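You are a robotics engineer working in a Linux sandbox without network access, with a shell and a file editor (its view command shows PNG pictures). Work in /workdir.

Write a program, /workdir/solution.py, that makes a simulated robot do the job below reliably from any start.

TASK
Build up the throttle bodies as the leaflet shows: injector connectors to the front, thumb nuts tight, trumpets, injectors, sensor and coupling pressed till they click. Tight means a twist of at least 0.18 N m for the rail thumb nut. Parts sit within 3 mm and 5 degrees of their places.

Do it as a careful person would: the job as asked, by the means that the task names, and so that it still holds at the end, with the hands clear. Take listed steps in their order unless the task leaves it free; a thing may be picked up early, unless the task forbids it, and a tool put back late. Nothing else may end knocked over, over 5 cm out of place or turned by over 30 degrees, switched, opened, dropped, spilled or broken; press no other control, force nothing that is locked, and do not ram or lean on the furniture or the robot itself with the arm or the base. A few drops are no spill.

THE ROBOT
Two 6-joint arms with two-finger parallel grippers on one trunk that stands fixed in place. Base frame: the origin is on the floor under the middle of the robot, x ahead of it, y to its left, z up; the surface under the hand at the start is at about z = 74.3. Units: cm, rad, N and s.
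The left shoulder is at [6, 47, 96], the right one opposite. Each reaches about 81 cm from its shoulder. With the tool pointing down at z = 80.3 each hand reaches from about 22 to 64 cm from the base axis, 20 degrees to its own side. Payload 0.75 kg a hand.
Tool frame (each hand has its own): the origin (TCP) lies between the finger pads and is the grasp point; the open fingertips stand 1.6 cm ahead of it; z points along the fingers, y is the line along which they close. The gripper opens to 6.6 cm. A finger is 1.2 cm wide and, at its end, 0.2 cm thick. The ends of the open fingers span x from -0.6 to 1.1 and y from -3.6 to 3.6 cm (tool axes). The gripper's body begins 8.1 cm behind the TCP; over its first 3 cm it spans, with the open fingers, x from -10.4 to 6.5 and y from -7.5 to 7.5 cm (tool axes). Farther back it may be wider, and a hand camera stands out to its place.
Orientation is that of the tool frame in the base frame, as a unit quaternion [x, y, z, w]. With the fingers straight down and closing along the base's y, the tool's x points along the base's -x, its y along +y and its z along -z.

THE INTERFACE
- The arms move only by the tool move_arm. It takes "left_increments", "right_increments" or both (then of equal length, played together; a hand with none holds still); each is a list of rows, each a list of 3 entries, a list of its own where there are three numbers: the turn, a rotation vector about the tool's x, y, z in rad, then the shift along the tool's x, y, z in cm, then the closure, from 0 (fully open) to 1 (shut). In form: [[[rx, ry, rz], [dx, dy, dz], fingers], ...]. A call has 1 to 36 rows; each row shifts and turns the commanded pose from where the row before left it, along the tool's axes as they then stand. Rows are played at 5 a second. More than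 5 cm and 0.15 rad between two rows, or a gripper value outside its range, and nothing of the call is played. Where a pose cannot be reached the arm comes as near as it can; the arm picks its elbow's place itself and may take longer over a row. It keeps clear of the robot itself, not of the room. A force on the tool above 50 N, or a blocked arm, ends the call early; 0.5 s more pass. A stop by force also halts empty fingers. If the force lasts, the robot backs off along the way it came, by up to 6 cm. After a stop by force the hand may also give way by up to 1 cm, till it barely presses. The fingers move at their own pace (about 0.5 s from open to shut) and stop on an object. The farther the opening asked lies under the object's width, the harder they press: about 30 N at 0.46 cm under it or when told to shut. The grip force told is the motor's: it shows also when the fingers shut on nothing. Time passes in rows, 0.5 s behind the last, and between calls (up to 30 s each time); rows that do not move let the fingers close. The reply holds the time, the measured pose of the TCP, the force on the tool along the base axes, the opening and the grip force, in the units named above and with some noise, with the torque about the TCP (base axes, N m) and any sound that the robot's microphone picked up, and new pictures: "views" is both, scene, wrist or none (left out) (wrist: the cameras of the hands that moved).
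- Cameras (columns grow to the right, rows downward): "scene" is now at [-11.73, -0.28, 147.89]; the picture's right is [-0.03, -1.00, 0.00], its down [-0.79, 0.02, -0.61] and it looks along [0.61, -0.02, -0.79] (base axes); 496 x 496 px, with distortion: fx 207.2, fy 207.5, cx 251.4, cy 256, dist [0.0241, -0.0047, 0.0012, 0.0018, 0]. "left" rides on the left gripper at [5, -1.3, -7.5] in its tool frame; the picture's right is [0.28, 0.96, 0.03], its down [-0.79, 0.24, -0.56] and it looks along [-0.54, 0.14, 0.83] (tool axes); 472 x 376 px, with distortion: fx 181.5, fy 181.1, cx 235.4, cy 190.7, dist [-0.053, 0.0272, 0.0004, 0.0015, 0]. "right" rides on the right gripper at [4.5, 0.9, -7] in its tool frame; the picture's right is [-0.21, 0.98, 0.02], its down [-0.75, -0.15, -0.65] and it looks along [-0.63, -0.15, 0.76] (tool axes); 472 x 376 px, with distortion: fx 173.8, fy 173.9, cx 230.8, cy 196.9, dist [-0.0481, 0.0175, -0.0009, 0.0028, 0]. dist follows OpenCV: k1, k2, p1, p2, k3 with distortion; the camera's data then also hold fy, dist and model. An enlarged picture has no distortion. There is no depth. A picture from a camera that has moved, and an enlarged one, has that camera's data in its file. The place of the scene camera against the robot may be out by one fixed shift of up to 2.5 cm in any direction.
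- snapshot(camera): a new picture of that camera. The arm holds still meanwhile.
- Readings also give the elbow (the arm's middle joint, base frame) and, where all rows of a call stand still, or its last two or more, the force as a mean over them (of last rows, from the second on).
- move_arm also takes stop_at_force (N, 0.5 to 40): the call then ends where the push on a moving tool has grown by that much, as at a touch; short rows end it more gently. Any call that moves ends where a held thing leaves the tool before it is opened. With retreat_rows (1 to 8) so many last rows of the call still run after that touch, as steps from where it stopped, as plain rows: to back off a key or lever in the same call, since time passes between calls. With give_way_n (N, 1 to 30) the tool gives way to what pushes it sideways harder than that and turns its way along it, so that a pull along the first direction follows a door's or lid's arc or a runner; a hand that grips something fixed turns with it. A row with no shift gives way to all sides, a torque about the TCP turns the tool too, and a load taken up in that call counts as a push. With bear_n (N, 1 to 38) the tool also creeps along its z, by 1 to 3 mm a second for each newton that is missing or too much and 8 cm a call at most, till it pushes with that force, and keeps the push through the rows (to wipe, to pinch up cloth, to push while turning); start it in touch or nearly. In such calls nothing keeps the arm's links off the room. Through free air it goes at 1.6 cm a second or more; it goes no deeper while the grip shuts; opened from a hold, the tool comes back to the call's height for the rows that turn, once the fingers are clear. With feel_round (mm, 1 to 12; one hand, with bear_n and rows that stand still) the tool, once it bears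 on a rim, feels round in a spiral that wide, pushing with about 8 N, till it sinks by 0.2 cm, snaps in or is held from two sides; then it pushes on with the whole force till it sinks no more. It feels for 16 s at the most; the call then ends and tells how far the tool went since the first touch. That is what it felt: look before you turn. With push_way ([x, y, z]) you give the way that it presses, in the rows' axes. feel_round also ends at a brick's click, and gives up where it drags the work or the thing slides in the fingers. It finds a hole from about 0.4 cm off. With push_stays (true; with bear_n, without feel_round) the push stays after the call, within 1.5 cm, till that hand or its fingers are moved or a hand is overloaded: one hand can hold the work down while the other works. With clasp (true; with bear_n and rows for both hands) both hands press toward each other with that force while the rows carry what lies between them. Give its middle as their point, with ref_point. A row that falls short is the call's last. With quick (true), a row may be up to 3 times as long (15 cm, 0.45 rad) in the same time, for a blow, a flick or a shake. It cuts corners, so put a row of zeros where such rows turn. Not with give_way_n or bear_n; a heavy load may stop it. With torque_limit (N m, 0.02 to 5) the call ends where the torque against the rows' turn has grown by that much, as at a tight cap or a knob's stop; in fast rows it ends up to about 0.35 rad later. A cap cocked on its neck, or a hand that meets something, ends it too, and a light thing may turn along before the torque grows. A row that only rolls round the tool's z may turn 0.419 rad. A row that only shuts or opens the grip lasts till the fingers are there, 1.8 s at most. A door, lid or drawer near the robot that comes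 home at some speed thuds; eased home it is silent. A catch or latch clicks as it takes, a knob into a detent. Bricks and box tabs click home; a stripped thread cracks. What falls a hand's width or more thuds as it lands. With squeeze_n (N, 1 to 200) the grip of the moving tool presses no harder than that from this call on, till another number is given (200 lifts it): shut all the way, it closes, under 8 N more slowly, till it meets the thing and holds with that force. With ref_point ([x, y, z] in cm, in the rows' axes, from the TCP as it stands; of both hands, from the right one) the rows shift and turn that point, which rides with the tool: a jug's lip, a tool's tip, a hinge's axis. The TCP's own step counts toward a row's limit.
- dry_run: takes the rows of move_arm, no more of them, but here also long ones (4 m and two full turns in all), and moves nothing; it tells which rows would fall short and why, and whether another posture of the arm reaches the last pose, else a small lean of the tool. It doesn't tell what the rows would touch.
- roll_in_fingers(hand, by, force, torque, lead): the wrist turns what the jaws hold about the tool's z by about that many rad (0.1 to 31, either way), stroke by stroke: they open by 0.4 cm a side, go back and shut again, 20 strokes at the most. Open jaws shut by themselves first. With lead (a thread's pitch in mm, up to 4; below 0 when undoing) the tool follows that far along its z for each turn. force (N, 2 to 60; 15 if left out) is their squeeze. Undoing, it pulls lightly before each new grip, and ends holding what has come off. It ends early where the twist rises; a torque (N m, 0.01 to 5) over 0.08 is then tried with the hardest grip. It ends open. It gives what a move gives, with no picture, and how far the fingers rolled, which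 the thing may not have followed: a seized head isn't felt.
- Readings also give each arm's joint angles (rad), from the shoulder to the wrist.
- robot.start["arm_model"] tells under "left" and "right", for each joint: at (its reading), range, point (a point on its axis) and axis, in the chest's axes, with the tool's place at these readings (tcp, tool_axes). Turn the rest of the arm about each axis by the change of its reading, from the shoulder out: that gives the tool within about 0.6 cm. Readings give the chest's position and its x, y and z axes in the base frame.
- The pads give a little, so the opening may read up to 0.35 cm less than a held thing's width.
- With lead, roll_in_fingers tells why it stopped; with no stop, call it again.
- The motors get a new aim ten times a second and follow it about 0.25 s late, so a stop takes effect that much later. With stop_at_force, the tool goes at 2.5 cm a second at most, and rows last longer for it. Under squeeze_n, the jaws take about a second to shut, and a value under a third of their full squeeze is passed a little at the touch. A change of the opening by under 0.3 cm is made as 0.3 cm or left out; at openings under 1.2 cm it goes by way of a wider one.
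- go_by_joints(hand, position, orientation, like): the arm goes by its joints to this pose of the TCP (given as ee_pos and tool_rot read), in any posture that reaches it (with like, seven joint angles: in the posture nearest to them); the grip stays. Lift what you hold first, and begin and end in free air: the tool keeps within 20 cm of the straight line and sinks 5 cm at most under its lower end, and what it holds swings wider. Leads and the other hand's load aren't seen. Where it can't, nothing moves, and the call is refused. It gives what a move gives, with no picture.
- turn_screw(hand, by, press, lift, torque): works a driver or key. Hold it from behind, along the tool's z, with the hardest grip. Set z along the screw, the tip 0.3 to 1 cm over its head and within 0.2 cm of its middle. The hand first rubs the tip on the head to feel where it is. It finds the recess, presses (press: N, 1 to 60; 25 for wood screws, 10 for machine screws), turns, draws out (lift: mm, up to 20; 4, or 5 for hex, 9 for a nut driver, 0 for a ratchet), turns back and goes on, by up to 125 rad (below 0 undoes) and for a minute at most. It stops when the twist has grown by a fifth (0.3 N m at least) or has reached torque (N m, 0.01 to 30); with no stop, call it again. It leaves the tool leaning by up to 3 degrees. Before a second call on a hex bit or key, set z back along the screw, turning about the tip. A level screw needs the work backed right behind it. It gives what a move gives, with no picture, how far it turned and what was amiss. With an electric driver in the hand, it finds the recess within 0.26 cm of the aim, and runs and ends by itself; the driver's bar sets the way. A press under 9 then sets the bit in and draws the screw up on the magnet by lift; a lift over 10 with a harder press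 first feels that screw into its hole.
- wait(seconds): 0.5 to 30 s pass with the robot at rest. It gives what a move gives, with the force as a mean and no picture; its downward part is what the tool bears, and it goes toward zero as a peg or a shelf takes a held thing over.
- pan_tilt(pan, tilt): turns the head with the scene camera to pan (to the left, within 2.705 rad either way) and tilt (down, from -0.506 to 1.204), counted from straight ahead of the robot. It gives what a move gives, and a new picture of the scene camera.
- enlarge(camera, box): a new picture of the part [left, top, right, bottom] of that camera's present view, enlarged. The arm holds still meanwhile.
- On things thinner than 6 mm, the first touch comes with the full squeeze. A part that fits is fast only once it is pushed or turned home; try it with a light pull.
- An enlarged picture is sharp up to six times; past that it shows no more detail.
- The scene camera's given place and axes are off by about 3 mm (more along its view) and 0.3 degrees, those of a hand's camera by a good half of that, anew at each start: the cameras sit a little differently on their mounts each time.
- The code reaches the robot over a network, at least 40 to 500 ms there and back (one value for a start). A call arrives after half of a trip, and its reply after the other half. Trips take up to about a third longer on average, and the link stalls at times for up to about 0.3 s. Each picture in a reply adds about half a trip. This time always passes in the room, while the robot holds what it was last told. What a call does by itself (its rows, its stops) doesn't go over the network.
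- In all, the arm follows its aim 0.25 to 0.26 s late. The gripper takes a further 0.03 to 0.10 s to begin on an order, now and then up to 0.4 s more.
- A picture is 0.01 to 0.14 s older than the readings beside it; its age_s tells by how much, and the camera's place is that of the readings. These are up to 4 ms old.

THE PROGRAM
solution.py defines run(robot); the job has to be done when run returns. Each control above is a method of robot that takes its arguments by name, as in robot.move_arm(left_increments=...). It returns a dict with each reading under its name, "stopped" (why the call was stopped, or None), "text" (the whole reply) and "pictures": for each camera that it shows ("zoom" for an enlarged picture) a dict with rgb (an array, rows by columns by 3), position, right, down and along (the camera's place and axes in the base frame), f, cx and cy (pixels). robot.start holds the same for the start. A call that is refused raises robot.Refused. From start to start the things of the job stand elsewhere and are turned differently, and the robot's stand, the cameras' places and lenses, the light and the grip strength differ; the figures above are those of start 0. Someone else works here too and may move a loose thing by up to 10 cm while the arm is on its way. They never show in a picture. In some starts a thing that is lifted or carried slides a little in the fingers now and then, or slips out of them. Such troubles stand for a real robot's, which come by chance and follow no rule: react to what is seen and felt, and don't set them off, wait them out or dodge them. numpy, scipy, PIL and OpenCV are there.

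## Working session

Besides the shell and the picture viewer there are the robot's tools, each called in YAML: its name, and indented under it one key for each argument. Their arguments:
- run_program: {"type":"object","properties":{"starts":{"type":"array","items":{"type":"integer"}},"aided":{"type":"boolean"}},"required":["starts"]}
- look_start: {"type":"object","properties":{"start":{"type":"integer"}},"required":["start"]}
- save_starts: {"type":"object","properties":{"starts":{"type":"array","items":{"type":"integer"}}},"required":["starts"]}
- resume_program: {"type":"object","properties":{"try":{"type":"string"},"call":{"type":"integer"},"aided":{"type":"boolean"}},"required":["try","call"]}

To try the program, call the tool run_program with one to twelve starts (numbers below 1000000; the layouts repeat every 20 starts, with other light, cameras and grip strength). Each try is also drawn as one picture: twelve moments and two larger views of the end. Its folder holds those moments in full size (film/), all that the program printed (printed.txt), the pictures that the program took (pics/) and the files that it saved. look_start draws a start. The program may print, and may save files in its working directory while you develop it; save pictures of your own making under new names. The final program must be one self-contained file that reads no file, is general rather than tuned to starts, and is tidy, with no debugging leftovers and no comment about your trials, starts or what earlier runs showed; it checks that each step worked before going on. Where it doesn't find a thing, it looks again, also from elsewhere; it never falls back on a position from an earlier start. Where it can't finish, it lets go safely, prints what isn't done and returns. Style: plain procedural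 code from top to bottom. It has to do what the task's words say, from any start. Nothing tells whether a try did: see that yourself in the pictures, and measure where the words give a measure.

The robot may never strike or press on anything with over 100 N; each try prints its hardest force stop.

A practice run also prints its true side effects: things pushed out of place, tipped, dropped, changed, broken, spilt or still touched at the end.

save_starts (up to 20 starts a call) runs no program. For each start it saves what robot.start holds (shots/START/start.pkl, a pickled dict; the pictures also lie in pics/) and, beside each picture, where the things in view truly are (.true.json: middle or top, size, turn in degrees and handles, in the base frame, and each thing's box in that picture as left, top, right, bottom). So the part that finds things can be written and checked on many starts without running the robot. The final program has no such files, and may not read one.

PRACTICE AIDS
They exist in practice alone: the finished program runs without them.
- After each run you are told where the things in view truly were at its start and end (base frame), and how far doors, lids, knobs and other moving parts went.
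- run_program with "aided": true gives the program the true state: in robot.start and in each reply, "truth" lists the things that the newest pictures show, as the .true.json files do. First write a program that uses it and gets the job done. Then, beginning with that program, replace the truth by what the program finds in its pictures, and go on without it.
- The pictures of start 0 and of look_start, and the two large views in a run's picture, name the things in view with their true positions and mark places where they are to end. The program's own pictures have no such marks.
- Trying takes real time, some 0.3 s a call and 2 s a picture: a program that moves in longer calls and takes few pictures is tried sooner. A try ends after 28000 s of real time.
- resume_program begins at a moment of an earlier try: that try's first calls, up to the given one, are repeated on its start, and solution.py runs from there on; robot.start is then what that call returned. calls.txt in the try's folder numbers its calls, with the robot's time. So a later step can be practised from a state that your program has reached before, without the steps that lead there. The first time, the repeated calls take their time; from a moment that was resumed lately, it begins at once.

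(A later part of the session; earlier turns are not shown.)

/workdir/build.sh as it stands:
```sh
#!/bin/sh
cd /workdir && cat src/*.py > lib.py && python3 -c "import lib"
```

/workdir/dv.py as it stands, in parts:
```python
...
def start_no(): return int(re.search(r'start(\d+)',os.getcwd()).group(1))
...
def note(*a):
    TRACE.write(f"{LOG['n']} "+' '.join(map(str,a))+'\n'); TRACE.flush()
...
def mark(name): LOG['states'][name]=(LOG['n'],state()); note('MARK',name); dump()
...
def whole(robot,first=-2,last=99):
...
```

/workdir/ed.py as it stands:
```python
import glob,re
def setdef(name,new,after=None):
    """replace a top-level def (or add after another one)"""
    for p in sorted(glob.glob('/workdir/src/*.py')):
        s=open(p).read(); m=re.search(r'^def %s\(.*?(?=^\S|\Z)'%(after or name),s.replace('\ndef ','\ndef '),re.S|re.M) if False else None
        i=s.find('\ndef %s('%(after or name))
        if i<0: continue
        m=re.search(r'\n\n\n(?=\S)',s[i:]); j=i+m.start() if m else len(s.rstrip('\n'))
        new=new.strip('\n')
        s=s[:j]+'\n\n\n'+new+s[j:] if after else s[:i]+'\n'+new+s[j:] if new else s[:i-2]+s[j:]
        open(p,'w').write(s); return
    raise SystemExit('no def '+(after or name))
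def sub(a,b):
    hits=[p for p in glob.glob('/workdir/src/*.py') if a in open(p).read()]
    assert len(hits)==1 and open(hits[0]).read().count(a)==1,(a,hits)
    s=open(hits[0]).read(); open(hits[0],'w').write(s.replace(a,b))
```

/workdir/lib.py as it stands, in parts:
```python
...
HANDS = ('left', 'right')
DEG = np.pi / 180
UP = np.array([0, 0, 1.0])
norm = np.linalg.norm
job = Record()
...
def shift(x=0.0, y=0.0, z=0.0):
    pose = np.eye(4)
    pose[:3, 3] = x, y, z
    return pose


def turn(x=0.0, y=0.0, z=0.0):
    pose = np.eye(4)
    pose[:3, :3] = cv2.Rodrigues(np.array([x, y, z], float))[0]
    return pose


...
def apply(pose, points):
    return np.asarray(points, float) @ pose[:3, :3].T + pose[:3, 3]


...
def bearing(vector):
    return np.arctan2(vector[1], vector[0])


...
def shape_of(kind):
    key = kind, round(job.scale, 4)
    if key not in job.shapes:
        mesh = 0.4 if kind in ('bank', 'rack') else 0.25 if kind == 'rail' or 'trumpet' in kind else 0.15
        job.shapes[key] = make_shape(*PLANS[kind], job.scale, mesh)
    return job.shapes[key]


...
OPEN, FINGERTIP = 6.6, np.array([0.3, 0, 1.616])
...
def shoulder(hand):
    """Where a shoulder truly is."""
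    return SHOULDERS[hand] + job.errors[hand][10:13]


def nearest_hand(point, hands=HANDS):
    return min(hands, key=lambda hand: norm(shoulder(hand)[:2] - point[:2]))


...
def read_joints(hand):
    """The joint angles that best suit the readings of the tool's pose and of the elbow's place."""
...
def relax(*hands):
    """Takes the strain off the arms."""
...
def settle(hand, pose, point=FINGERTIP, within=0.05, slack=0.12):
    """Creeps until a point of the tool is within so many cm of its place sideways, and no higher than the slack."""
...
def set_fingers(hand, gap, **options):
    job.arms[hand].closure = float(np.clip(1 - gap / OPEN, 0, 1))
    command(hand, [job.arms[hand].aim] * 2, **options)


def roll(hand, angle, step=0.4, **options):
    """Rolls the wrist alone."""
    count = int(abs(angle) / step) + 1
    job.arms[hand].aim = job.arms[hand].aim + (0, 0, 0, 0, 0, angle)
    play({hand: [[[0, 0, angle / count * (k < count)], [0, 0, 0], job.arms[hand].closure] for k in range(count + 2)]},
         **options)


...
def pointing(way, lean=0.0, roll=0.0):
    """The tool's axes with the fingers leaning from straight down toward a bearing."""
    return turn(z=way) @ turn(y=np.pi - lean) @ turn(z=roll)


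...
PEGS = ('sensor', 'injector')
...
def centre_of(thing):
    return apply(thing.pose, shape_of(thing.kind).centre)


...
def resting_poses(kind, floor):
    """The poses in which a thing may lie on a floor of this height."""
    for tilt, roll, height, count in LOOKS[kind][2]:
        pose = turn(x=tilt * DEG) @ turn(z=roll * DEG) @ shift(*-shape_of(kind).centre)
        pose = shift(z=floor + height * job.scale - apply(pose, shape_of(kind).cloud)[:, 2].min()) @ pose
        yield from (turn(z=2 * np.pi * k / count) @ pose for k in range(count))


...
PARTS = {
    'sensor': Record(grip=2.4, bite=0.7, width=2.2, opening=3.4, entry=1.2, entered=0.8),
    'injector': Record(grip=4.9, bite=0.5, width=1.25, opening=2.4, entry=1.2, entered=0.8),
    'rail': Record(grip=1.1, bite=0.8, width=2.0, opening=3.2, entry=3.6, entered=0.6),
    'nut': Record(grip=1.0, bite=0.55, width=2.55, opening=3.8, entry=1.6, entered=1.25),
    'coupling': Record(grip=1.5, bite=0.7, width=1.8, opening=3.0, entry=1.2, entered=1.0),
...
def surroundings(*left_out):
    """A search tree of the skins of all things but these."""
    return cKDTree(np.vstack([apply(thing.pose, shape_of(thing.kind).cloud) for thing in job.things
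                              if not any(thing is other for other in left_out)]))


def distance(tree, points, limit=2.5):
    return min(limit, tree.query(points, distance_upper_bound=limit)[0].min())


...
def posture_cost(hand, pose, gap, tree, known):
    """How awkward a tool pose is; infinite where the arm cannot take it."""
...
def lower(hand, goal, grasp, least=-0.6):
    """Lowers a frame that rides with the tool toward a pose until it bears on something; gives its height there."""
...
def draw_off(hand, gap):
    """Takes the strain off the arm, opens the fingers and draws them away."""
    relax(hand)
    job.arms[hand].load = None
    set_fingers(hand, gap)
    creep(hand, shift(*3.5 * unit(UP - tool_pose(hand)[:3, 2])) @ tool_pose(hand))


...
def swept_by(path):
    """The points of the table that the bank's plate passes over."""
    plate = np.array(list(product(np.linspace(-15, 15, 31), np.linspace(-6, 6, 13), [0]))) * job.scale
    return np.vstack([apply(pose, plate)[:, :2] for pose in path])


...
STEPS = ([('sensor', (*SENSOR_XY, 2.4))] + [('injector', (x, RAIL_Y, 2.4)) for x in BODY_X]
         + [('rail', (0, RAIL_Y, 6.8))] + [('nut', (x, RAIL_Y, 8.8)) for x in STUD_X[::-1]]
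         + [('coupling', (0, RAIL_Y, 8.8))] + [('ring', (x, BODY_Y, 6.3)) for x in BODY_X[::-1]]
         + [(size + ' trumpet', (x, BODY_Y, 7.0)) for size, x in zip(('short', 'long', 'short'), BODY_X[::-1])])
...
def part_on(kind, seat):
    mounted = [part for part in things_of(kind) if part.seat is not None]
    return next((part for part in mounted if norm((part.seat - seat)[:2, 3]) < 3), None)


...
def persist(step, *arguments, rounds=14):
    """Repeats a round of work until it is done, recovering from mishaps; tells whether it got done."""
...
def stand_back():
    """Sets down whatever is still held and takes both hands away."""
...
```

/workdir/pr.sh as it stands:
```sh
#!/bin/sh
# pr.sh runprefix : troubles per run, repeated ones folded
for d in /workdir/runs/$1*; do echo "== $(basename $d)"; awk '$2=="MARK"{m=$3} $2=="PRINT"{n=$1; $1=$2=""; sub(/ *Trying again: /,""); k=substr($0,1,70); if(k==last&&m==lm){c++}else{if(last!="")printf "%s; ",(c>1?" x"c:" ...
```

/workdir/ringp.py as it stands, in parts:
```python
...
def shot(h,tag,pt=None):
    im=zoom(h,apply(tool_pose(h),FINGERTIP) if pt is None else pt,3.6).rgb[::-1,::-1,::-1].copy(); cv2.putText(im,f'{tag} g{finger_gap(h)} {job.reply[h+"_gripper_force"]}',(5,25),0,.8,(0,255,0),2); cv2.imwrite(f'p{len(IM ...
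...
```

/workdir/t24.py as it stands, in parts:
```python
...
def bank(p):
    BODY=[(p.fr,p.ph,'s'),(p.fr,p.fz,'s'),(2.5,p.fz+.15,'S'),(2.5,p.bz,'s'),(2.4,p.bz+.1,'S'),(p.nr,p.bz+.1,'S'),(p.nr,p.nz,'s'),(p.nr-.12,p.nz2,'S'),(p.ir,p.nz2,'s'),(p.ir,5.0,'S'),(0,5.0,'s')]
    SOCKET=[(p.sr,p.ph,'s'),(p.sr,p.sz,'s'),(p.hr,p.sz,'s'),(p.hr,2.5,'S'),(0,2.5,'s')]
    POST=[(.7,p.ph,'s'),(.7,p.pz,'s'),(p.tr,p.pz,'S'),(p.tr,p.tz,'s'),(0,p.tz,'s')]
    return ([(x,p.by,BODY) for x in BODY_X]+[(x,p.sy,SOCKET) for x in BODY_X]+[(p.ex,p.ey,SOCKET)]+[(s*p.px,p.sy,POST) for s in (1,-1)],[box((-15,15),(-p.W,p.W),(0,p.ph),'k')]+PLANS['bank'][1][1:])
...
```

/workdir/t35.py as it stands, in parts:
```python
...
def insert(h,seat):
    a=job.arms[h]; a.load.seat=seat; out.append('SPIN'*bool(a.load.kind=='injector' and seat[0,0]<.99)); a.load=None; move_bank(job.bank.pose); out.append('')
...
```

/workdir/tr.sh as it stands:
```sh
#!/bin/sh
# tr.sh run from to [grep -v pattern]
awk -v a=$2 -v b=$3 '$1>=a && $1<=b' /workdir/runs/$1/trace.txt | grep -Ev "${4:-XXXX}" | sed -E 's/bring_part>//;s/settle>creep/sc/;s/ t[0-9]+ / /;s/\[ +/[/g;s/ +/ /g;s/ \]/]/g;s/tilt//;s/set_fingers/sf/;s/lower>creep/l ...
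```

```bash
cd /workdir && cat > e1.py <<'E'
from ed import *
setdef('free_goals','''
def free_goals(part, shunned=(), hands=HANDS):
    """Free places on the table near a part and some hands: upright if that can be, else lying ready to be righted."""
    rests = [pose for pose in resting_poses(part.kind, job.table) if pose[2, 2] < 0.9 or part.kind not in PEGS]
    rests = [max(rests, key=lambda pose: pose[2, 2]), min(rests, key=lambda pose: abs(pose[2, 2]))]
    tree, data, place, goals = surroundings(part), PARTS[part.kind], centre_of(part)[:2], []
    ground, lane = cKDTree(tree.data[::3, :2]), cKDTree(np.vstack([swept_by([job.bank.pose]), *shunned]))
    for rest in rests[:1 if part.pose[2, 2] > 0.7 else 2]:
        lying, some = rest[2, 2] < 0.9, []
        if lying and abs(part.pose[2, 2]) < 0.7:
            rest = rest @ turn(z=bearing(rest[2]) - bearing(part.pose[2]))
        for x, y, spin in product(range(27, 60, 4), range(-58, 59, 4), range(0, 360, 30)):
            pose, hand = shift(x, y) @ turn(z=spin * DEG) @ rest, nearest_hand((x, y), hands)
            outline, span = apply(pose, shape_of(part.kind).cloud[::60])[:, :2], norm(shoulder(hand)[:2] - (x, y))
            if 28 < span < 63 and distance(ground, outline, 4) > 3.5 and distance(lane, outline, 6) > 5:
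                cost = norm(place - (x, y)) / 30 + ((span - 43) / 20) ** 2
                cost += max(56, span, norm(shoulder(nearest_hand(place))[:2] - (x, y))) - 56
                if lying:
                    tips = shift(*apply(pose, data.grip * UP)) @ pointing(bearing(-pose[:, 2]), 48 * DEG)
                    cost += 8 + min(20, posture_cost(hand, tips @ shift(z=-1), data.opening, tree, {}))
                some.append((pose, cost))
        goals += sorted(some, key=lambda goal: goal[1])[:72]
    return goals
''')
E
python3 e1.py && ./build.sh && (python3 t35.py 2 6 & python3 t35.py 18 19; wait) | cut -c1-200
cat > solution.py <<'E'
import sys; sys.path.insert(0,'/workdir')
from ringp import *
def sweep(hand,pose):
    V='BC'[(start_no()+job.k)%2]; job.k+=1; pt=apply(pose,FINGERTIP); note('VARIANT',V)
    lib.settle(hand, shift(z=0.35) @ pose, within=0.1)
    lib.set_fingers(hand, 3.3 * job.scale)
    lib.lower(hand, pose, np.eye(4), -0.2); lib.relax(hand); shot(hand,f'{start_no()} {V} down',pt)
    if V=='B':
        for angle in (-2.4, 2.4, 0):
            lib.roll(hand, angle - read_joints(hand)[5], step=0.3)
            if angle: shot(hand,'rolled',pt)
    else:
        for k,angle in enumerate((1.57,.8,0,-.8,-1.57)):
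            lib.set_fingers(hand,2.2); lib.roll(hand, angle - read_joints(hand)[5], step=0.3)
            if k in (0,2): shot(hand,'pulse',pt)
            lib.set_fingers(hand,3.3*job.scale)
    lib.draw_off(hand, 2.2); shot(hand,'off',pt)
def run(robot):
    lib.sweep_ring=sweep
    whole(robot,-2,-1); job.k=0
    for kind,place in STEPS[8:11]:
        seat,job.fastened=shift(*np.array(place)*job.scale),False
        ok=lib.persist(lib.mount,kind,seat,rounds=7); print(ok,end=' ')
        if part_on(kind,seat): part_on(kind,seat).seat=seat
    lib.stand_back(); mark('end')
E
```

```text
18  nu.l0/8 ri.r0/26 [d0 40,16] [d0 32,16] in.l24 nu.l32 co.l40 TOW.r32/12 11
2  ri.r0/16 [d0 16,16] in.l24 nu.l32 co.l8/2L co.l40 sh.r24 11
19  ri.l0/27 ri.r16/15 [d0 8,32] [d0 16,24] in.l24 nu.l32 co.l32 11
6  co.r48/35 ri.r0/44 [d0 56,0] [d0 40,8] se.l24 in.l24 in.l24 in.l32 nu.l32 11
```

run_program:
  starts: [115,211,231,233,217,212]

```text
start 115: the program ran to its end; ended at 549 s after 321 calls; force stops 0; side effects: none; picture: runs/043_start115/film.png
truly, at the start (base frame, cm): trumpet seal ring middle [30.8, -3.3, 74.6]; trumpet seal ring middle [54.2, -26.4, 74.6]; trumpet seal ring middle [52.7, -47.2, 74.6]; fuel rail middle [59.9, 11.9, 75.8], turned -80.0 degrees; short intake trumpet middle [65.6, -38.4, 76.1], turned 103.0 degrees; green injector middle [52.8, 37.8, 77.4], turned -84.0 degrees; long intake trumpet middle [64.6, -26.0, 77.2], turned 95.0 degrees; green injector middle [53.3, 33.4, 77.4], turned -84.0 degrees; short intake trumpet middle [50.7, -18.2, 76.1], turned 111.0 degrees; green injector middle [53.8, 28.9, 77.4], turned -84.0 degrees; air pressure sensor middle [52.9, 42.3, 76.8], turned -84.0 degrees; fuel coupling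 middle [33.0, 26.6, 75.9], turned 76.0 degrees; rail thumb nut middle [44.5, 28.3, 75.0], turned -133.0 degrees; rail thumb nut middle [33.0, 40.4, 75.0], turned 114.0 degrees; throttle body bank middle [49.3, 5.2, 79.1], turned -64.0 degrees
truly, at the end (base frame, cm): trumpet seal ring middle [32.7, 2.8, 80.4]; trumpet seal ring middle [33.1, -11.4, 80.4]; trumpet seal ring middle [33.1, -4.4, 80.4]; fuel rail middle [59.9, 11.9, 75.8], turned -80.0 degrees; short intake trumpet middle [65.6, -38.4, 76.1], turned 103.0 degrees; green injector middle [52.8, 37.8, 77.4], turned -84.0 degrees; long intake trumpet middle [64.6, -26.0, 77.2], turned 95.0 degrees; green injector middle [53.3, 33.4, 77.4], turned -84.0 degrees; short intake trumpet middle [50.7, -18.2, 76.1], turned 111.0 degrees; green injector middle [53.8, 28.9, 77.4], turned -84.0 degrees; air pressure sensor middle [52.9, 42.3, 76.8], turned -84.0 degrees; fuel coupling middle [33.0, 26.6, 75.9], turned 76.0 degrees; rail thumb nut middle [44.5, 28.3, 75.0], turned -133.0 degrees; rail thumb nut middle [33.0, 40.4, 75.0], turned 114.0 degrees
done 166 real 336 cpu 40
True True True

start 211: the program ran to its end; ended at 964 s after 462 calls; force stops 0; side effects: none; picture: runs/043_start211/film.png
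truly, at the start (base frame, cm): trumpet seal ring middle [40.4, -21.1, 73.6]; trumpet seal ring middle [64.4, -48.4, 73.6]; trumpet seal ring middle [70.4, -25.7, 73.6]; fuel rail middle [38.5, 16.6, 74.8], turned -73.0 degrees; short intake trumpet middle [45.1, -54.7, 75.2], turned 51.0 degrees; green injector middle [58.9, 26.0, 76.4], turned -90.0 degrees; long intake trumpet middle [61.1, -29.0, 76.2], turned -48.0 degrees; green injector middle [58.8, 21.6, 76.4], turned -90.0 degrees; short intake trumpet middle [54.8, -43.0, 75.2], turned 100.0 degrees; green injector middle [58.8, 17.2, 76.4], turned -90.0 degrees; air pressure sensor middle [59.4, 30.5, 75.8], turned -90.0 degrees; fuel coupling middle [44.2, 15.3, 74.9], turned 95.0 degrees; rail thumb nut middle [53.9, 23.4, 74.0], turned 108.0 degrees; rail thumb nut middle [50.5, 29.2, 74.0], turned 52.0 degrees; throttle body bank middle [52.1, -6.3, 78.1], turned -91.0 degrees
truly, at the end (base frame, cm): trumpet seal ring middle [36.0, -27.4, 73.6]; trumpet seal ring middle [32.9, 2.8, 79.4]; trumpet seal ring middle [58.7, -22.8, 73.6]; fuel rail middle [36.2, 21.5, 74.8], turned 0.0 degrees; short intake trumpet middle [45.1, -54.7, 75.2], turned 51.0 degrees; green injector middle [58.9, 26.0, 76.4], turned -90.0 degrees; long intake trumpet middle [44.7, -30.5, 76.2], turned -49.0 degrees; green injector middle [58.8, 21.6, 76.4], turned -90.0 degrees; short intake trumpet middle [54.8, -43.0, 75.2], turned 100.0 degrees; green injector middle [58.8, 17.2, 76.4], turned -90.0 degrees; air pressure sensor middle [59.4, 30.5, 75.8], turned -90.0 degrees; fuel coupling middle [44.2, 15.3, 74.9], turned 95.0 degrees; rail thumb nut middle [53.9, 23.4, 74.0], turned 108.0 degrees; rail thumb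 nut middle [50.5, 29.2, 74.0], turned 52.0 degrees
done 178 real 397 cpu 44
True False False

start 231: the program ran to its end; ended at 1232 s after 634 calls; force stops 0; side effects: tb rail on the floor; picture: runs/043_start231/film.png
truly, at the start (base frame, cm): trumpet seal ring middle [40.4, -21.1, 73.6]; trumpet seal ring middle [64.4, -48.4, 73.6]; trumpet seal ring middle [70.4, -25.7, 73.6]; fuel rail middle [38.5, 16.6, 74.8], turned -73.0 degrees; short intake trumpet middle [45.1, -54.7, 75.2], turned 51.0 degrees; green injector middle [58.9, 26.0, 76.4], turned -90.0 degrees; long intake trumpet middle [61.1, -29.0, 76.2], turned -48.0 degrees; green injector middle [58.8, 21.6, 76.4], turned -90.0 degrees; short intake trumpet middle [54.8, -43.0, 75.2], turned 100.0 degrees; green injector middle [58.8, 17.2, 76.4], turned -90.0 degrees; air pressure sensor middle [59.4, 30.5, 75.8], turned -90.0 degrees; fuel coupling middle [44.2, 15.3, 74.9], turned 95.0 degrees; rail thumb nut middle [53.9, 23.4, 74.0], turned 108.0 degrees; rail thumb nut middle [50.5, 29.2, 74.0], turned 52.0 degrees; throttle body bank middle [52.1, -6.3, 78.1], turned -91.0 degrees
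truly, at the end (base frame, cm): trumpet seal ring middle [44.4, -30.2, 73.6]; trumpet seal ring middle [33.0, 2.6, 79.4]; trumpet seal ring middle [58.6, -26.2, 73.6]; fuel rail middle [32.4, 87.9, 0.3], turned -169.0 degrees; short intake trumpet middle [45.1, -54.7, 75.2], turned 51.0 degrees; green injector middle [58.9, 26.0, 76.4], turned -90.0 degrees; long intake trumpet middle [48.9, -37.7, 76.2], turned -48.0 degrees; green injector middle [58.8, 21.6, 76.4], turned -90.0 degrees; short intake trumpet middle [54.8, -43.0, 75.2], turned 100.0 degrees; green injector middle [58.8, 17.2, 76.4], turned -90.0 degrees; air pressure sensor middle [59.4, 30.5, 75.8], turned -90.0 degrees; fuel coupling middle [44.2, 15.3, 74.9], turned 95.0 degrees; rail thumb nut middle [53.9, 23.4, 74.0], turned 108.0 degrees; rail thumb nut middle [50.5, 29.2, 74.0], turned 52.0 degrees
done 332 real 705 cpu 71
True False False

start 233: the program ran to its end; ended at 1189 s after 714 calls; force stops 0; side effects: none; picture: runs/043_start233/film.png
truly, at the start (base frame, cm): trumpet seal ring middle [28.7, -21.1, 73.8]; trumpet seal ring middle [34.3, -13.5, 73.8]; trumpet seal ring middle [40.2, -62.4, 73.8]; fuel rail middle [65.2, -9.4, 74.9], turned 45.0 degrees; short intake trumpet middle [61.0, -55.6, 75.3], turned 97.0 degrees; green injector middle [59.1, 17.8, 76.5], turned -97.0 degrees; long intake trumpet middle [53.9, -38.8, 76.3], turned 78.0 degrees; green injector middle [58.5, 13.4, 76.5], turned -97.0 degrees; short intake trumpet middle [55.2, -50.0, 75.3], turned 87.0 degrees; green injector middle [58.0, 9.0, 76.5], turned -97.0 degrees; air pressure sensor middle [60.1, 22.1, 76.0], turned -97.0 degrees; fuel coupling middle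 [32.5, 1.2, 75.0], turned 72.0 degrees; rail thumb nut middle [41.7, 14.3, 74.2], turned 160.0 degrees; rail thumb nut middle [50.8, 26.4, 74.2], turned 88.0 degrees; throttle body bank middle [48.8, -12.4, 78.3], turned -100.0 degrees
truly, at the end (base frame, cm): trumpet seal ring middle [33.7, -30.7, 73.8]; trumpet seal ring middle [32.8, 2.2, 79.5]; trumpet seal ring middle [32.7, -4.9, 79.5]; fuel rail middle [65.2, -9.4, 74.9], turned 45.0 degrees; short intake trumpet middle [61.0, -55.6, 75.3], turned 97.0 degrees; green injector middle [59.1, 17.8, 76.5], turned -97.0 degrees; long intake trumpet middle [53.9, -38.8, 76.3], turned 78.0 degrees; green injector middle [58.5, 13.4, 76.5], turned -97.0 degrees; short intake trumpet middle [55.2, -50.0, 75.3], turned 87.0 degrees; green injector middle [58.0, 9.0, 76.5], turned -97.0 degrees; air pressure sensor middle [60.1, 22.1, 76.0], turned -97.0 degrees; fuel coupling middle [31.6, 17.6, 75.0], turned 72.0 degrees; rail thumb nut middle [41.7, 14.3, 74.2], turned 160.0 degrees
done 204 real 400 cpu 43
False True False

start 217: the program ran to its end; ended at 1089 s after 594 calls; force stops 0; side effects: none; picture: runs/043_start217/film.png
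truly, at the start (base frame, cm): trumpet seal ring middle [40.7, -26.9, 74.4]; trumpet seal ring middle [66.3, -11.2, 74.4]; trumpet seal ring middle [67.1, -21.3, 74.4]; fuel rail middle [52.1, 30.8, 75.7], turned 100.0 degrees; short intake trumpet middle [69.4, -46.8, 76.1], turned -37.0 degrees; green injector middle [58.0, 29.5, 77.3], turned -85.0 degrees; long intake trumpet middle [58.6, -22.7, 77.1], turned -49.0 degrees; green injector middle [58.4, 24.8, 77.3], turned -85.0 degrees; short intake trumpet middle [59.4, -34.6, 76.1], turned 111.0 degrees; green injector middle [58.8, 20.2, 77.3], turned -85.0 degrees; air pressure sensor middle [58.2, 34.2, 76.7], turned -85.0 degrees; fuel coupling middle [38.9, 10.0, 75.8], turned 79.0 degrees; rail thumb nut middle [35.6, 22.7, 74.8], turned 74.0 degrees; rail thumb nut middle [47.7, 21.0, 74.8], turned 82.0 degrees
truly, at the end (base frame, cm): trumpet seal ring middle [33.4, 1.7, 80.5]; trumpet seal ring middle [33.0, -13.1, 80.5]; trumpet seal ring middle [33.3, -5.8, 80.5]; fuel rail middle [52.1, 30.8, 75.7], turned 100.0 degrees; short intake trumpet middle [69.4, -46.8, 76.1], turned -37.0 degrees; green injector middle [58.0, 29.5, 77.3], turned -85.0 degrees; long intake trumpet middle [43.7, -22.4, 77.1], turned -78.0 degrees; green injector middle [58.4, 24.8, 77.3], turned -85.0 degrees; short intake trumpet middle [59.4, -34.6, 76.1], turned 111.0 degrees; green injector middle [58.8, 20.2, 77.3], turned -85.0 degrees; air pressure sensor middle [58.2, 34.2, 76.7], turned -85.0 degrees; fuel coupling middle [32.4, 18.1, 75.8], turned 79.0 degrees; rail thumb nut middle [35.6, 22.7, 74.8], turned 74.0 degrees; rail thumb nut middle [47.7, 21.0, 74.8], turned 82.0 degrees
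done 147 real 329 cpu 35
True False True

start 212: the program ran to its end; ended at 531 s after 323 calls; force stops 0; side effects: none; picture: runs/043_start212/film.png
truly, at the start (base frame, cm): trumpet seal ring middle [75.7, -42.4, 75.3]; trumpet seal ring middle [38.6, 0.0, 75.3]; trumpet seal ring middle [41.9, -43.0, 75.3]; fuel rail middle [55.2, 41.7, 76.5], turned 177.0 degrees; short intake trumpet middle [56.8, -52.4, 76.9], turned 76.0 degrees; green injector middle [59.0, 24.7, 78.1], turned -86.0 degrees; long intake trumpet middle [56.8, -44.5, 77.9], turned 117.0 degrees; green injector middle [59.3, 20.1, 78.1], turned -86.0 degrees; short intake trumpet middle [66.8, -27.1, 76.9], turned 83.0 degrees; green injector middle [59.6, 15.6, 78.1], turned -86.0 degrees; air pressure sensor middle [59.1, 29.3, 77.6], turned -86.0 degrees; fuel coupling middle [51.5, 14.4, 76.6], turned 92.0 degrees; rail thumb nut middle [54.3, 19.4, 75.7], turned 75.0 degrees; rail thumb nut middle [48.8, 28.7, 75.7], turned 134.0 degrees; throttle body bank middle [54.5, -6.7, 79.9], turned -119.0 degrees
truly, at the end (base frame, cm): trumpet seal ring middle [32.5, -12.5, 81.2]; trumpet seal ring middle [32.9, 1.6, 81.2]; trumpet seal ring middle [32.6, -5.6, 81.2]; fuel rail middle [55.2, 41.7, 76.5], turned 177.0 degrees; short intake trumpet middle [56.8, -52.4, 76.9], turned 76.0 degrees; green injector middle [59.0, 24.7, 78.1], turned -86.0 degrees; long intake trumpet middle [56.8, -44.5, 77.9], turned 117.0 degrees; green injector middle [59.3, 20.1, 78.1], turned -86.0 degrees; short intake trumpet middle [66.8, -27.1, 76.9], turned 83.0 degrees; green injector middle [59.6, 15.6, 78.1], turned -86.0 degrees; air pressure sensor middle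 [59.1, 29.3, 77.6], turned -86.0 degrees; fuel coupling middle [51.5, 14.4, 76.6], turned 92.0 degrees; rail thumb nut middle [54.3, 19.4, 75.7], turned 75.0 degrees; rail thumb nut middle [48.8, 28.7, 75.7], turned 134.0 degrees
done 167 real 351 cpu 39
True True True
```

```bash
cd /workdir && ./pr.sh 043 420; ./tr.sh 043_start231 85 335 'see_bank|survey|>sc|relax|identify|recover|draw_off>creep' | grep -E "rail|PRINT|EVENT" | cut -c1-120 | head -24
```

```text
== 043_start115
== 043_start211
[-1]183 the ring is not where it was x13
== 043_start212
[-2]97 there is no free place for the ring
== 043_start217
== 043_start231
[-1]339 the ring is not where it was x13
== 043_start233
[-1]219 the ring is not in the fingers as it should be; [-1]444 the ring is not where it was x9
98 SEE see_loose l rail [0.13 -0.67 -0.71 0.21 -0.37 0.05] q 0.9
106 set_aside>pick>creep l rail p[-22. -13.97 3.64] [0.1 -0.2] yaw17.8 F[2 -2 -4] gap1.75 g31.2 T-0.01 
107 SEE see_load l rail [0.21 -0.16 0.18 -0.82 -0.83 -0.95] q 0.66
108 set_aside>put_down>travel l rail p[-28.42 -16.52 2.58] [0. 0.1] yaw91.8 F[2 -1 1] gap1.79 g31.4 T-0.01 
109 put_down>sc l rail p[-28.4 -16.69 0.92] [0.3 0.2] yaw91.8 F[2 -1 2] gap1.79 g30.5 T-0.02 
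110 put_down>lo l rail p[-28.45 -16.72 0.55] [0.2 0.4] yaw91.8 F[1 -2 2] gap1.79 g30.9 T-0.02 
111 put_down>lo l rail p[-28.33 -16.66 0.2] [0.1 -0.2] yaw91.4 F[1 -2 3] gap1.79 g30.5 T-0.02 
112 put_down>lo l rail p[-28.24 -16.8 -0.21] [-0.4 0.2] yaw91.5 F[0 0 2] gap1.79 g30.9 T-0.05 
113 put_down>lo l rail p[-28.28 -16.64 -0.35] [-0.1 -0.1] yaw91.5 F[-2 1 7] gap1.79 g30.9 T0.09 
121 SEE still_there s rail [0. 0. 0. 0. 0. 0.] q 0.0
161 EVENT move_arm {'heard': 'thud, thud'} 
```

```bash
cd /workdir; ls; wc -l src/*.py; cat src/g_plan.py
```

```text
__pycache__
ba.py
build.sh
dev.py
dev2.py
dv.py
e1.py
ed.py
exp.py
exp_insert.py
ins.py
kin.py
lib.py
models.py
mont.py
old
pics
pl.sh
pm.py
pr.sh
rec.py
ref.py
ringp.py
rl.py
runs
shots
solution.py
src
start0
sv.py
t2.py
t20.py
t22.py
t23.py
t24.py
t25.py
t26.py
t30.py
t31.py
t32.py
t33.py
t34.py
t35.py
t36.py
t37.py
t38.py
t39.py
t40.py
t41.py
t42.py
t43.py
t44.py
t45.py
tmp
tr.sh
vis.py
vm.py
wrap.py
zp.py
   74 src/a_geometry.py
  150 src/b_shapes.py
  243 src/c_vision.py
  290 src/d_arms.py
  116 src/e_calibrate.py
  193 src/f_survey.py
  182 src/g_plan.py
  184 src/h_handle.py
  232 src/i_fit.py
  188 src/j_run.py
 1852 total
# ---------------------------------------------------------------- planning

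# Per part: the height at which it is gripped; how far the fingertips reach past that; its width there; the opening
# that clears it; how far above its seat it first meets the bank; and below what height it has entered.
PARTS = {
    'sensor': Record(grip=2.4, bite=0.7, width=2.2, opening=3.4, entry=1.2, entered=0.8),
    'injector': Record(grip=4.9, bite=0.5, width=1.25, opening=2.4, entry=1.2, entered=0.8),
    'rail': Record(grip=1.1, bite=0.8, width=2.0, opening=3.2, entry=3.6, entered=0.6),
    'nut': Record(grip=1.0, bite=0.55, width=2.55, opening=3.8, entry=1.6, entered=1.25),
    'coupling': Record(grip=1.5, bite=0.7, width=1.8, opening=3.0, entry=1.2, entered=1.0),
    'ring': Record(grip=0.4, bite=0.25, width=4.6, opening=0.9, entry=0, entered=0),
    'short trumpet': Record(grip=3.85, bite=1.0, width=5.5, opening=6.6, entry=1.0, entered=0.7),
    'long trumpet': Record(grip=6.05, bite=1.0, width=5.5, opening=6.6, entry=1.0, entered=0.7),
}
NIPPLE = Record(grip=2.7, bite=0.4, width=0.8, opening=2.4, entry=0)
NECK = 1.7


def hand_shape(gap):
    """The hand behind its fingers' ends, roughly."""
    key = 'hand', round(gap, 1)
    if key not in job.shapes:
        blocks = [box((-2.6, 2.8), (side * (gap / 2 + 0.3), side * (gap / 2 + 2.3)), (-8, -3), 'k') for side in (1, -1)]
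        blocks += [box((-3, 3), (-7.5, 7.5), (-10, -8.1), 'k'), box((-10.4, -3), (-2.6, 2.6), (-12, -8.1), 'k'),
                   box((3.3, 7), (-3, 3), (-10, -6.8), 'k'), box((-3, 3), (-3, 3), (-23, -10), 'k')]
        job.shapes[key] = make_shape([], blocks, mesh=2.0)
    return job.shapes[key]


def surroundings(*left_out):
    """A search tree of the skins of all things but these."""
    return cKDTree(np.vstack([apply(thing.pose, shape_of(thing.kind).cloud) for thing in job.things
                              if not any(thing is other for other in left_out)]))


def distance(tree, points, limit=2.5):
    return min(limit, tree.query(points, distance_upper_bound=limit)[0].min())


def deck_room(hand, points):
    """How far points keep from the robot's deck."""
    x, _, z = (points - shoulder(hand)).T
    return np.maximum(x - 13.5, z + 12).min()


def clearance(hand, pose, gap, tree, load=None):
    """How much room the hand has to spare: to the things, the table and the robot's deck."""
    fingers, body = apply(pose, finger_shape(round(gap, 1)).cloud[::5]), apply(pose, hand_shape(gap).cloud)
    if load is not None:
        fingers = np.vstack([fingers, apply(pose, load)])
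    return min(distance(tree, fingers), distance(tree, body, 3.3) - 0.8, body[:, 2].min() - job.table - 0.6,
               deck_room(hand, np.vstack([fingers, body])) - 0.8)


def raised(hand, pose, height):
    """The pose so much higher, and drawn in if the arm would not reach that."""
    wrist = apply(pose, (0, 0, -HAND_LENGTH)) + height * UP - shoulder(hand)
    excess = norm(wrist[:2]) - np.sqrt(max((STRETCH + 0.4) ** 2 - wrist[2] ** 2, 0))
    return shift(*-max(excess, 0) * unit(wrist[:2]), height) @ pose


def travel(hand, pose):
    """Takes the hand and its load to a pose: up, over whatever lies between, and down."""
    arm, start = job.arms[hand], tool_pose(hand)
    tree, gap = surroundings(arm.load), max(finger_gap(hand), OPEN * (1 - arm.closure))
    load = apply(inverse(arm.grasp), shape_of(arm.load.kind).cloud[::8]) if arm.load else None
    for top in pose[2, 3] + np.arange(2, 24, 2):
        rise, fall = ([joints_for(hand, raised(hand, end, height))
                       for height in np.linspace(0, max(top - end[2, 3], 0), int(max(top - end[2, 3], 0) / 2.5 + 1.9))]
                      for end in (start, pose))
        across = np.linspace(rise[-1], fall[-1], int(max(abs(fall[-1] - rise[-1]) * (24, 24, 16, 10, 10, 9))) + 2)
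        if all(clearance(hand, true_pose(hand, joints, job.errors[hand]), gap, tree, load) > 2.3 for joints in across):
            break
    follow(hand, np.clip(rise[1:] + list(across) + fall[::-1], LOWEST - 0.1, HIGHEST + 0.02), pace=4.5)
    if arm.load:
        arm.load.pose = held_pose(hand)


def park(hand):
    if norm(step_of(inverse(rest_pose(hand)) @ tool_pose(hand))[:3]) > 4:
        travel(hand, rest_pose(hand))


def grasps(part, data, most_lean):
    """Ways to hold a part, as tool poses in its frame."""
    up = part.pose[2, :3]
    if data is PARTS['rail']:
        turns = [shift(x=aside * job.scale) @ turn(x=-np.arctan2(up[1], up[2])) @ turn(z=way)
                 for aside, way in product((-2.2, 2.2), (0, np.pi))]
    elif abs(up[2]) < 0.7:
        turns = [turn(z=bearing(up)) @ turn(y=np.pi / 2) @ turn(z=way) for way in (0, np.pi)]
    else:
        turns = [turn(x=np.pi * (up[2] < 0)) @ turn(z=way * DEG) for way in range(0, 360, 15)]
    foot = apply(part.pose, shape_of(part.kind).cloud)[:, 2].min()
    tips = FINGERTIP + np.array(list(product((-0.5, 0.5), (-data.opening / 2, data.opening / 2), [0])))
    for axes, lean in product(turns, range(-16, most_lean + 1, 8)):
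        grasp = shift(z=data.grip * job.scale) @ axes @ pointing(0, lean * DEG) @ shift(*(data.bite * UP - FINGERTIP))
        yield shift(*up * max(0, foot + 0.15 - apply(part.pose @ grasp, tips)[:, 2].min())) @ grasp


def posture_cost(hand, pose, gap, tree, known):
    """How awkward a tool pose is; infinite where the arm cannot take it."""
    key = hand, gap, (pose.round(2) + 0.0).tobytes()
    if key not in known:
        known[key] = np.inf
        if pose[2, 2] < -0.45 and reachable(hand, pose) and reachable(hand, shift(z=3) @ pose):
            room = clearance(hand, pose, gap, tree)
            if room > 0.25:
                span = norm(apply(pose, (0, 0, -HAND_LENGTH)) - shoulder(hand))
                known[key] = (0.6 / min(room, 1.5) ** 2 + max(0, span - 55.5) ** 2 / 5 + 5.5 * (1 + pose[2, 2])
                              + (joints_for(hand, pose)[5] / 5) ** 2 + 0.15 * (pose[2, 0] > 0.05) + 8 * abs(pose[2, 1]))
    return known[key]


def plan(part, goals, hands=HANDS, far=False):
    """The cheapest hand and grasp that take a part to one of these (pose, cost) goals; the cost may be infinite.

    To be fetched from afar, the rail may be taken by its nipple and a ring with leaning fingers.
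    """
    data = NIPPLE if part.kind == 'rail' and far else PARTS[part.kind]
    tree, known, opening = surroundings(part), {}, max(data.opening, data.width)
    best = Record(cost=np.inf)
    options = [(posture_cost(hand, part.pose @ grasp, opening, tree, known), hand, grasp)
               for hand, grasp in product(hands, grasps(part, data, 16 if part.kind == 'ring' and not far else 56))]
    for (cost, hand, grasp), (goal, extra) in product(sorted(options, key=lambda option: option[0]), goals):
        if cost + extra + 0.3 < best.cost:
            total = cost + extra + posture_cost(hand, goal @ grasp, opening - 0.4, tree, known)
            if total < best.cost:
                best = Record(part=part, data=data, hand=hand, grasp=grasp, goal=goal, cost=total)
    return best


def best_goal(hand, goals):
    """The goal that a hand's load is most easily taken to, or None."""
    arm, tree = job.arms[hand], surroundings(job.arms[hand].load)
    costs = [extra + posture_cost(hand, shift(z=0.3) @ goal @ arm.grasp, finger_gap(hand), tree, {})
             for goal, extra in goals]
    return goals[np.argmin(costs)][0] if min(costs, default=np.inf) < np.inf else None


def seat_goals(kind, seat):
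    """The poses in which a part may be set on its seat. An injector that faces wrongly has to be set again."""
    spins = {'rail': (0, 180)}.get(kind, range(0, 360, 30))
    return [(job.bank.pose @ seat @ turn(z=spin * DEG), 6 * (kind == 'injector' and spin != 0)) for spin in spins]


def free_goals(part, shunned=(), hands=HANDS):
    """Free places on the table near a part and some hands: upright if that can be, else lying ready to be righted."""
    rests = [pose for pose in resting_poses(part.kind, job.table) if pose[2, 2] < 0.9 or part.kind not in PEGS]
    rests = [max(rests, key=lambda pose: pose[2, 2]), min(rests, key=lambda pose: abs(pose[2, 2]))]
    tree, data, place, goals = surroundings(part), PARTS[part.kind], centre_of(part)[:2], []
    ground, lane = cKDTree(tree.data[::3, :2]), cKDTree(np.vstack([swept_by([job.bank.pose]), *shunned]))
    for rest in rests[:1 if part.pose[2, 2] > 0.7 else 2]:
        lying, some = rest[2, 2] < 0.9, []
        if lying and abs(part.pose[2, 2]) < 0.7:
            rest = rest @ turn(z=bearing(rest[2]) - bearing(part.pose[2]))
        for x, y, spin in product(range(27, 60, 4), range(-58, 59, 4), range(0, 360, 30)):
            pose, hand = shift(x, y) @ turn(z=spin * DEG) @ rest, nearest_hand((x, y), hands)
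            outline, span = apply(pose, shape_of(part.kind).cloud[::60])[:, :2], norm(shoulder(hand)[:2] - (x, y))
            if 28 < span < 63 and distance(ground, outline, 4) > 3.5 and distance(lane, outline, 6) > 5:
                cost = norm(place - (x, y)) / 30 + ((span - 43) / 20) ** 2
                cost += max(56, span, norm(shoulder(nearest_hand(place))[:2] - (x, y))) - 56
                if lying:
                    tips = shift(*apply(pose, data.grip * UP)) @ pointing(bearing(-pose[:, 2]), 48 * DEG)
                    cost += 8 + min(20, posture_cost(hand, tips @ shift(z=-1), data.opening, tree, {}))
                some.append((pose, cost))
        goals += sorted(some, key=lambda goal: goal[1])[:72]
    return goals


def tow_goals(part):
    """The places a hand's breadth nearer to a shoulder to which a part has a free way over the table."""
    tree, cloud, goals = surroundings(part), apply(part.pose, shape_of(part.kind).cloud[::20]), []
    line = (shoulder(nearest_hand(centre_of(part))) - centre_of(part))[:2]
    for way, length in product(circle(12, 3), (7, 12)):
        step = np.r_[length * way, 0]
        gain = norm(line) - norm(line - step[:2])
        if gain > 3 and all(distance(tree, cloud + k / 5 * step) > 0.4 * k for k in range(1, 6)):
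            goals.append((shift(*step) @ part.pose, 3 - gain / 4))
    return goals
```

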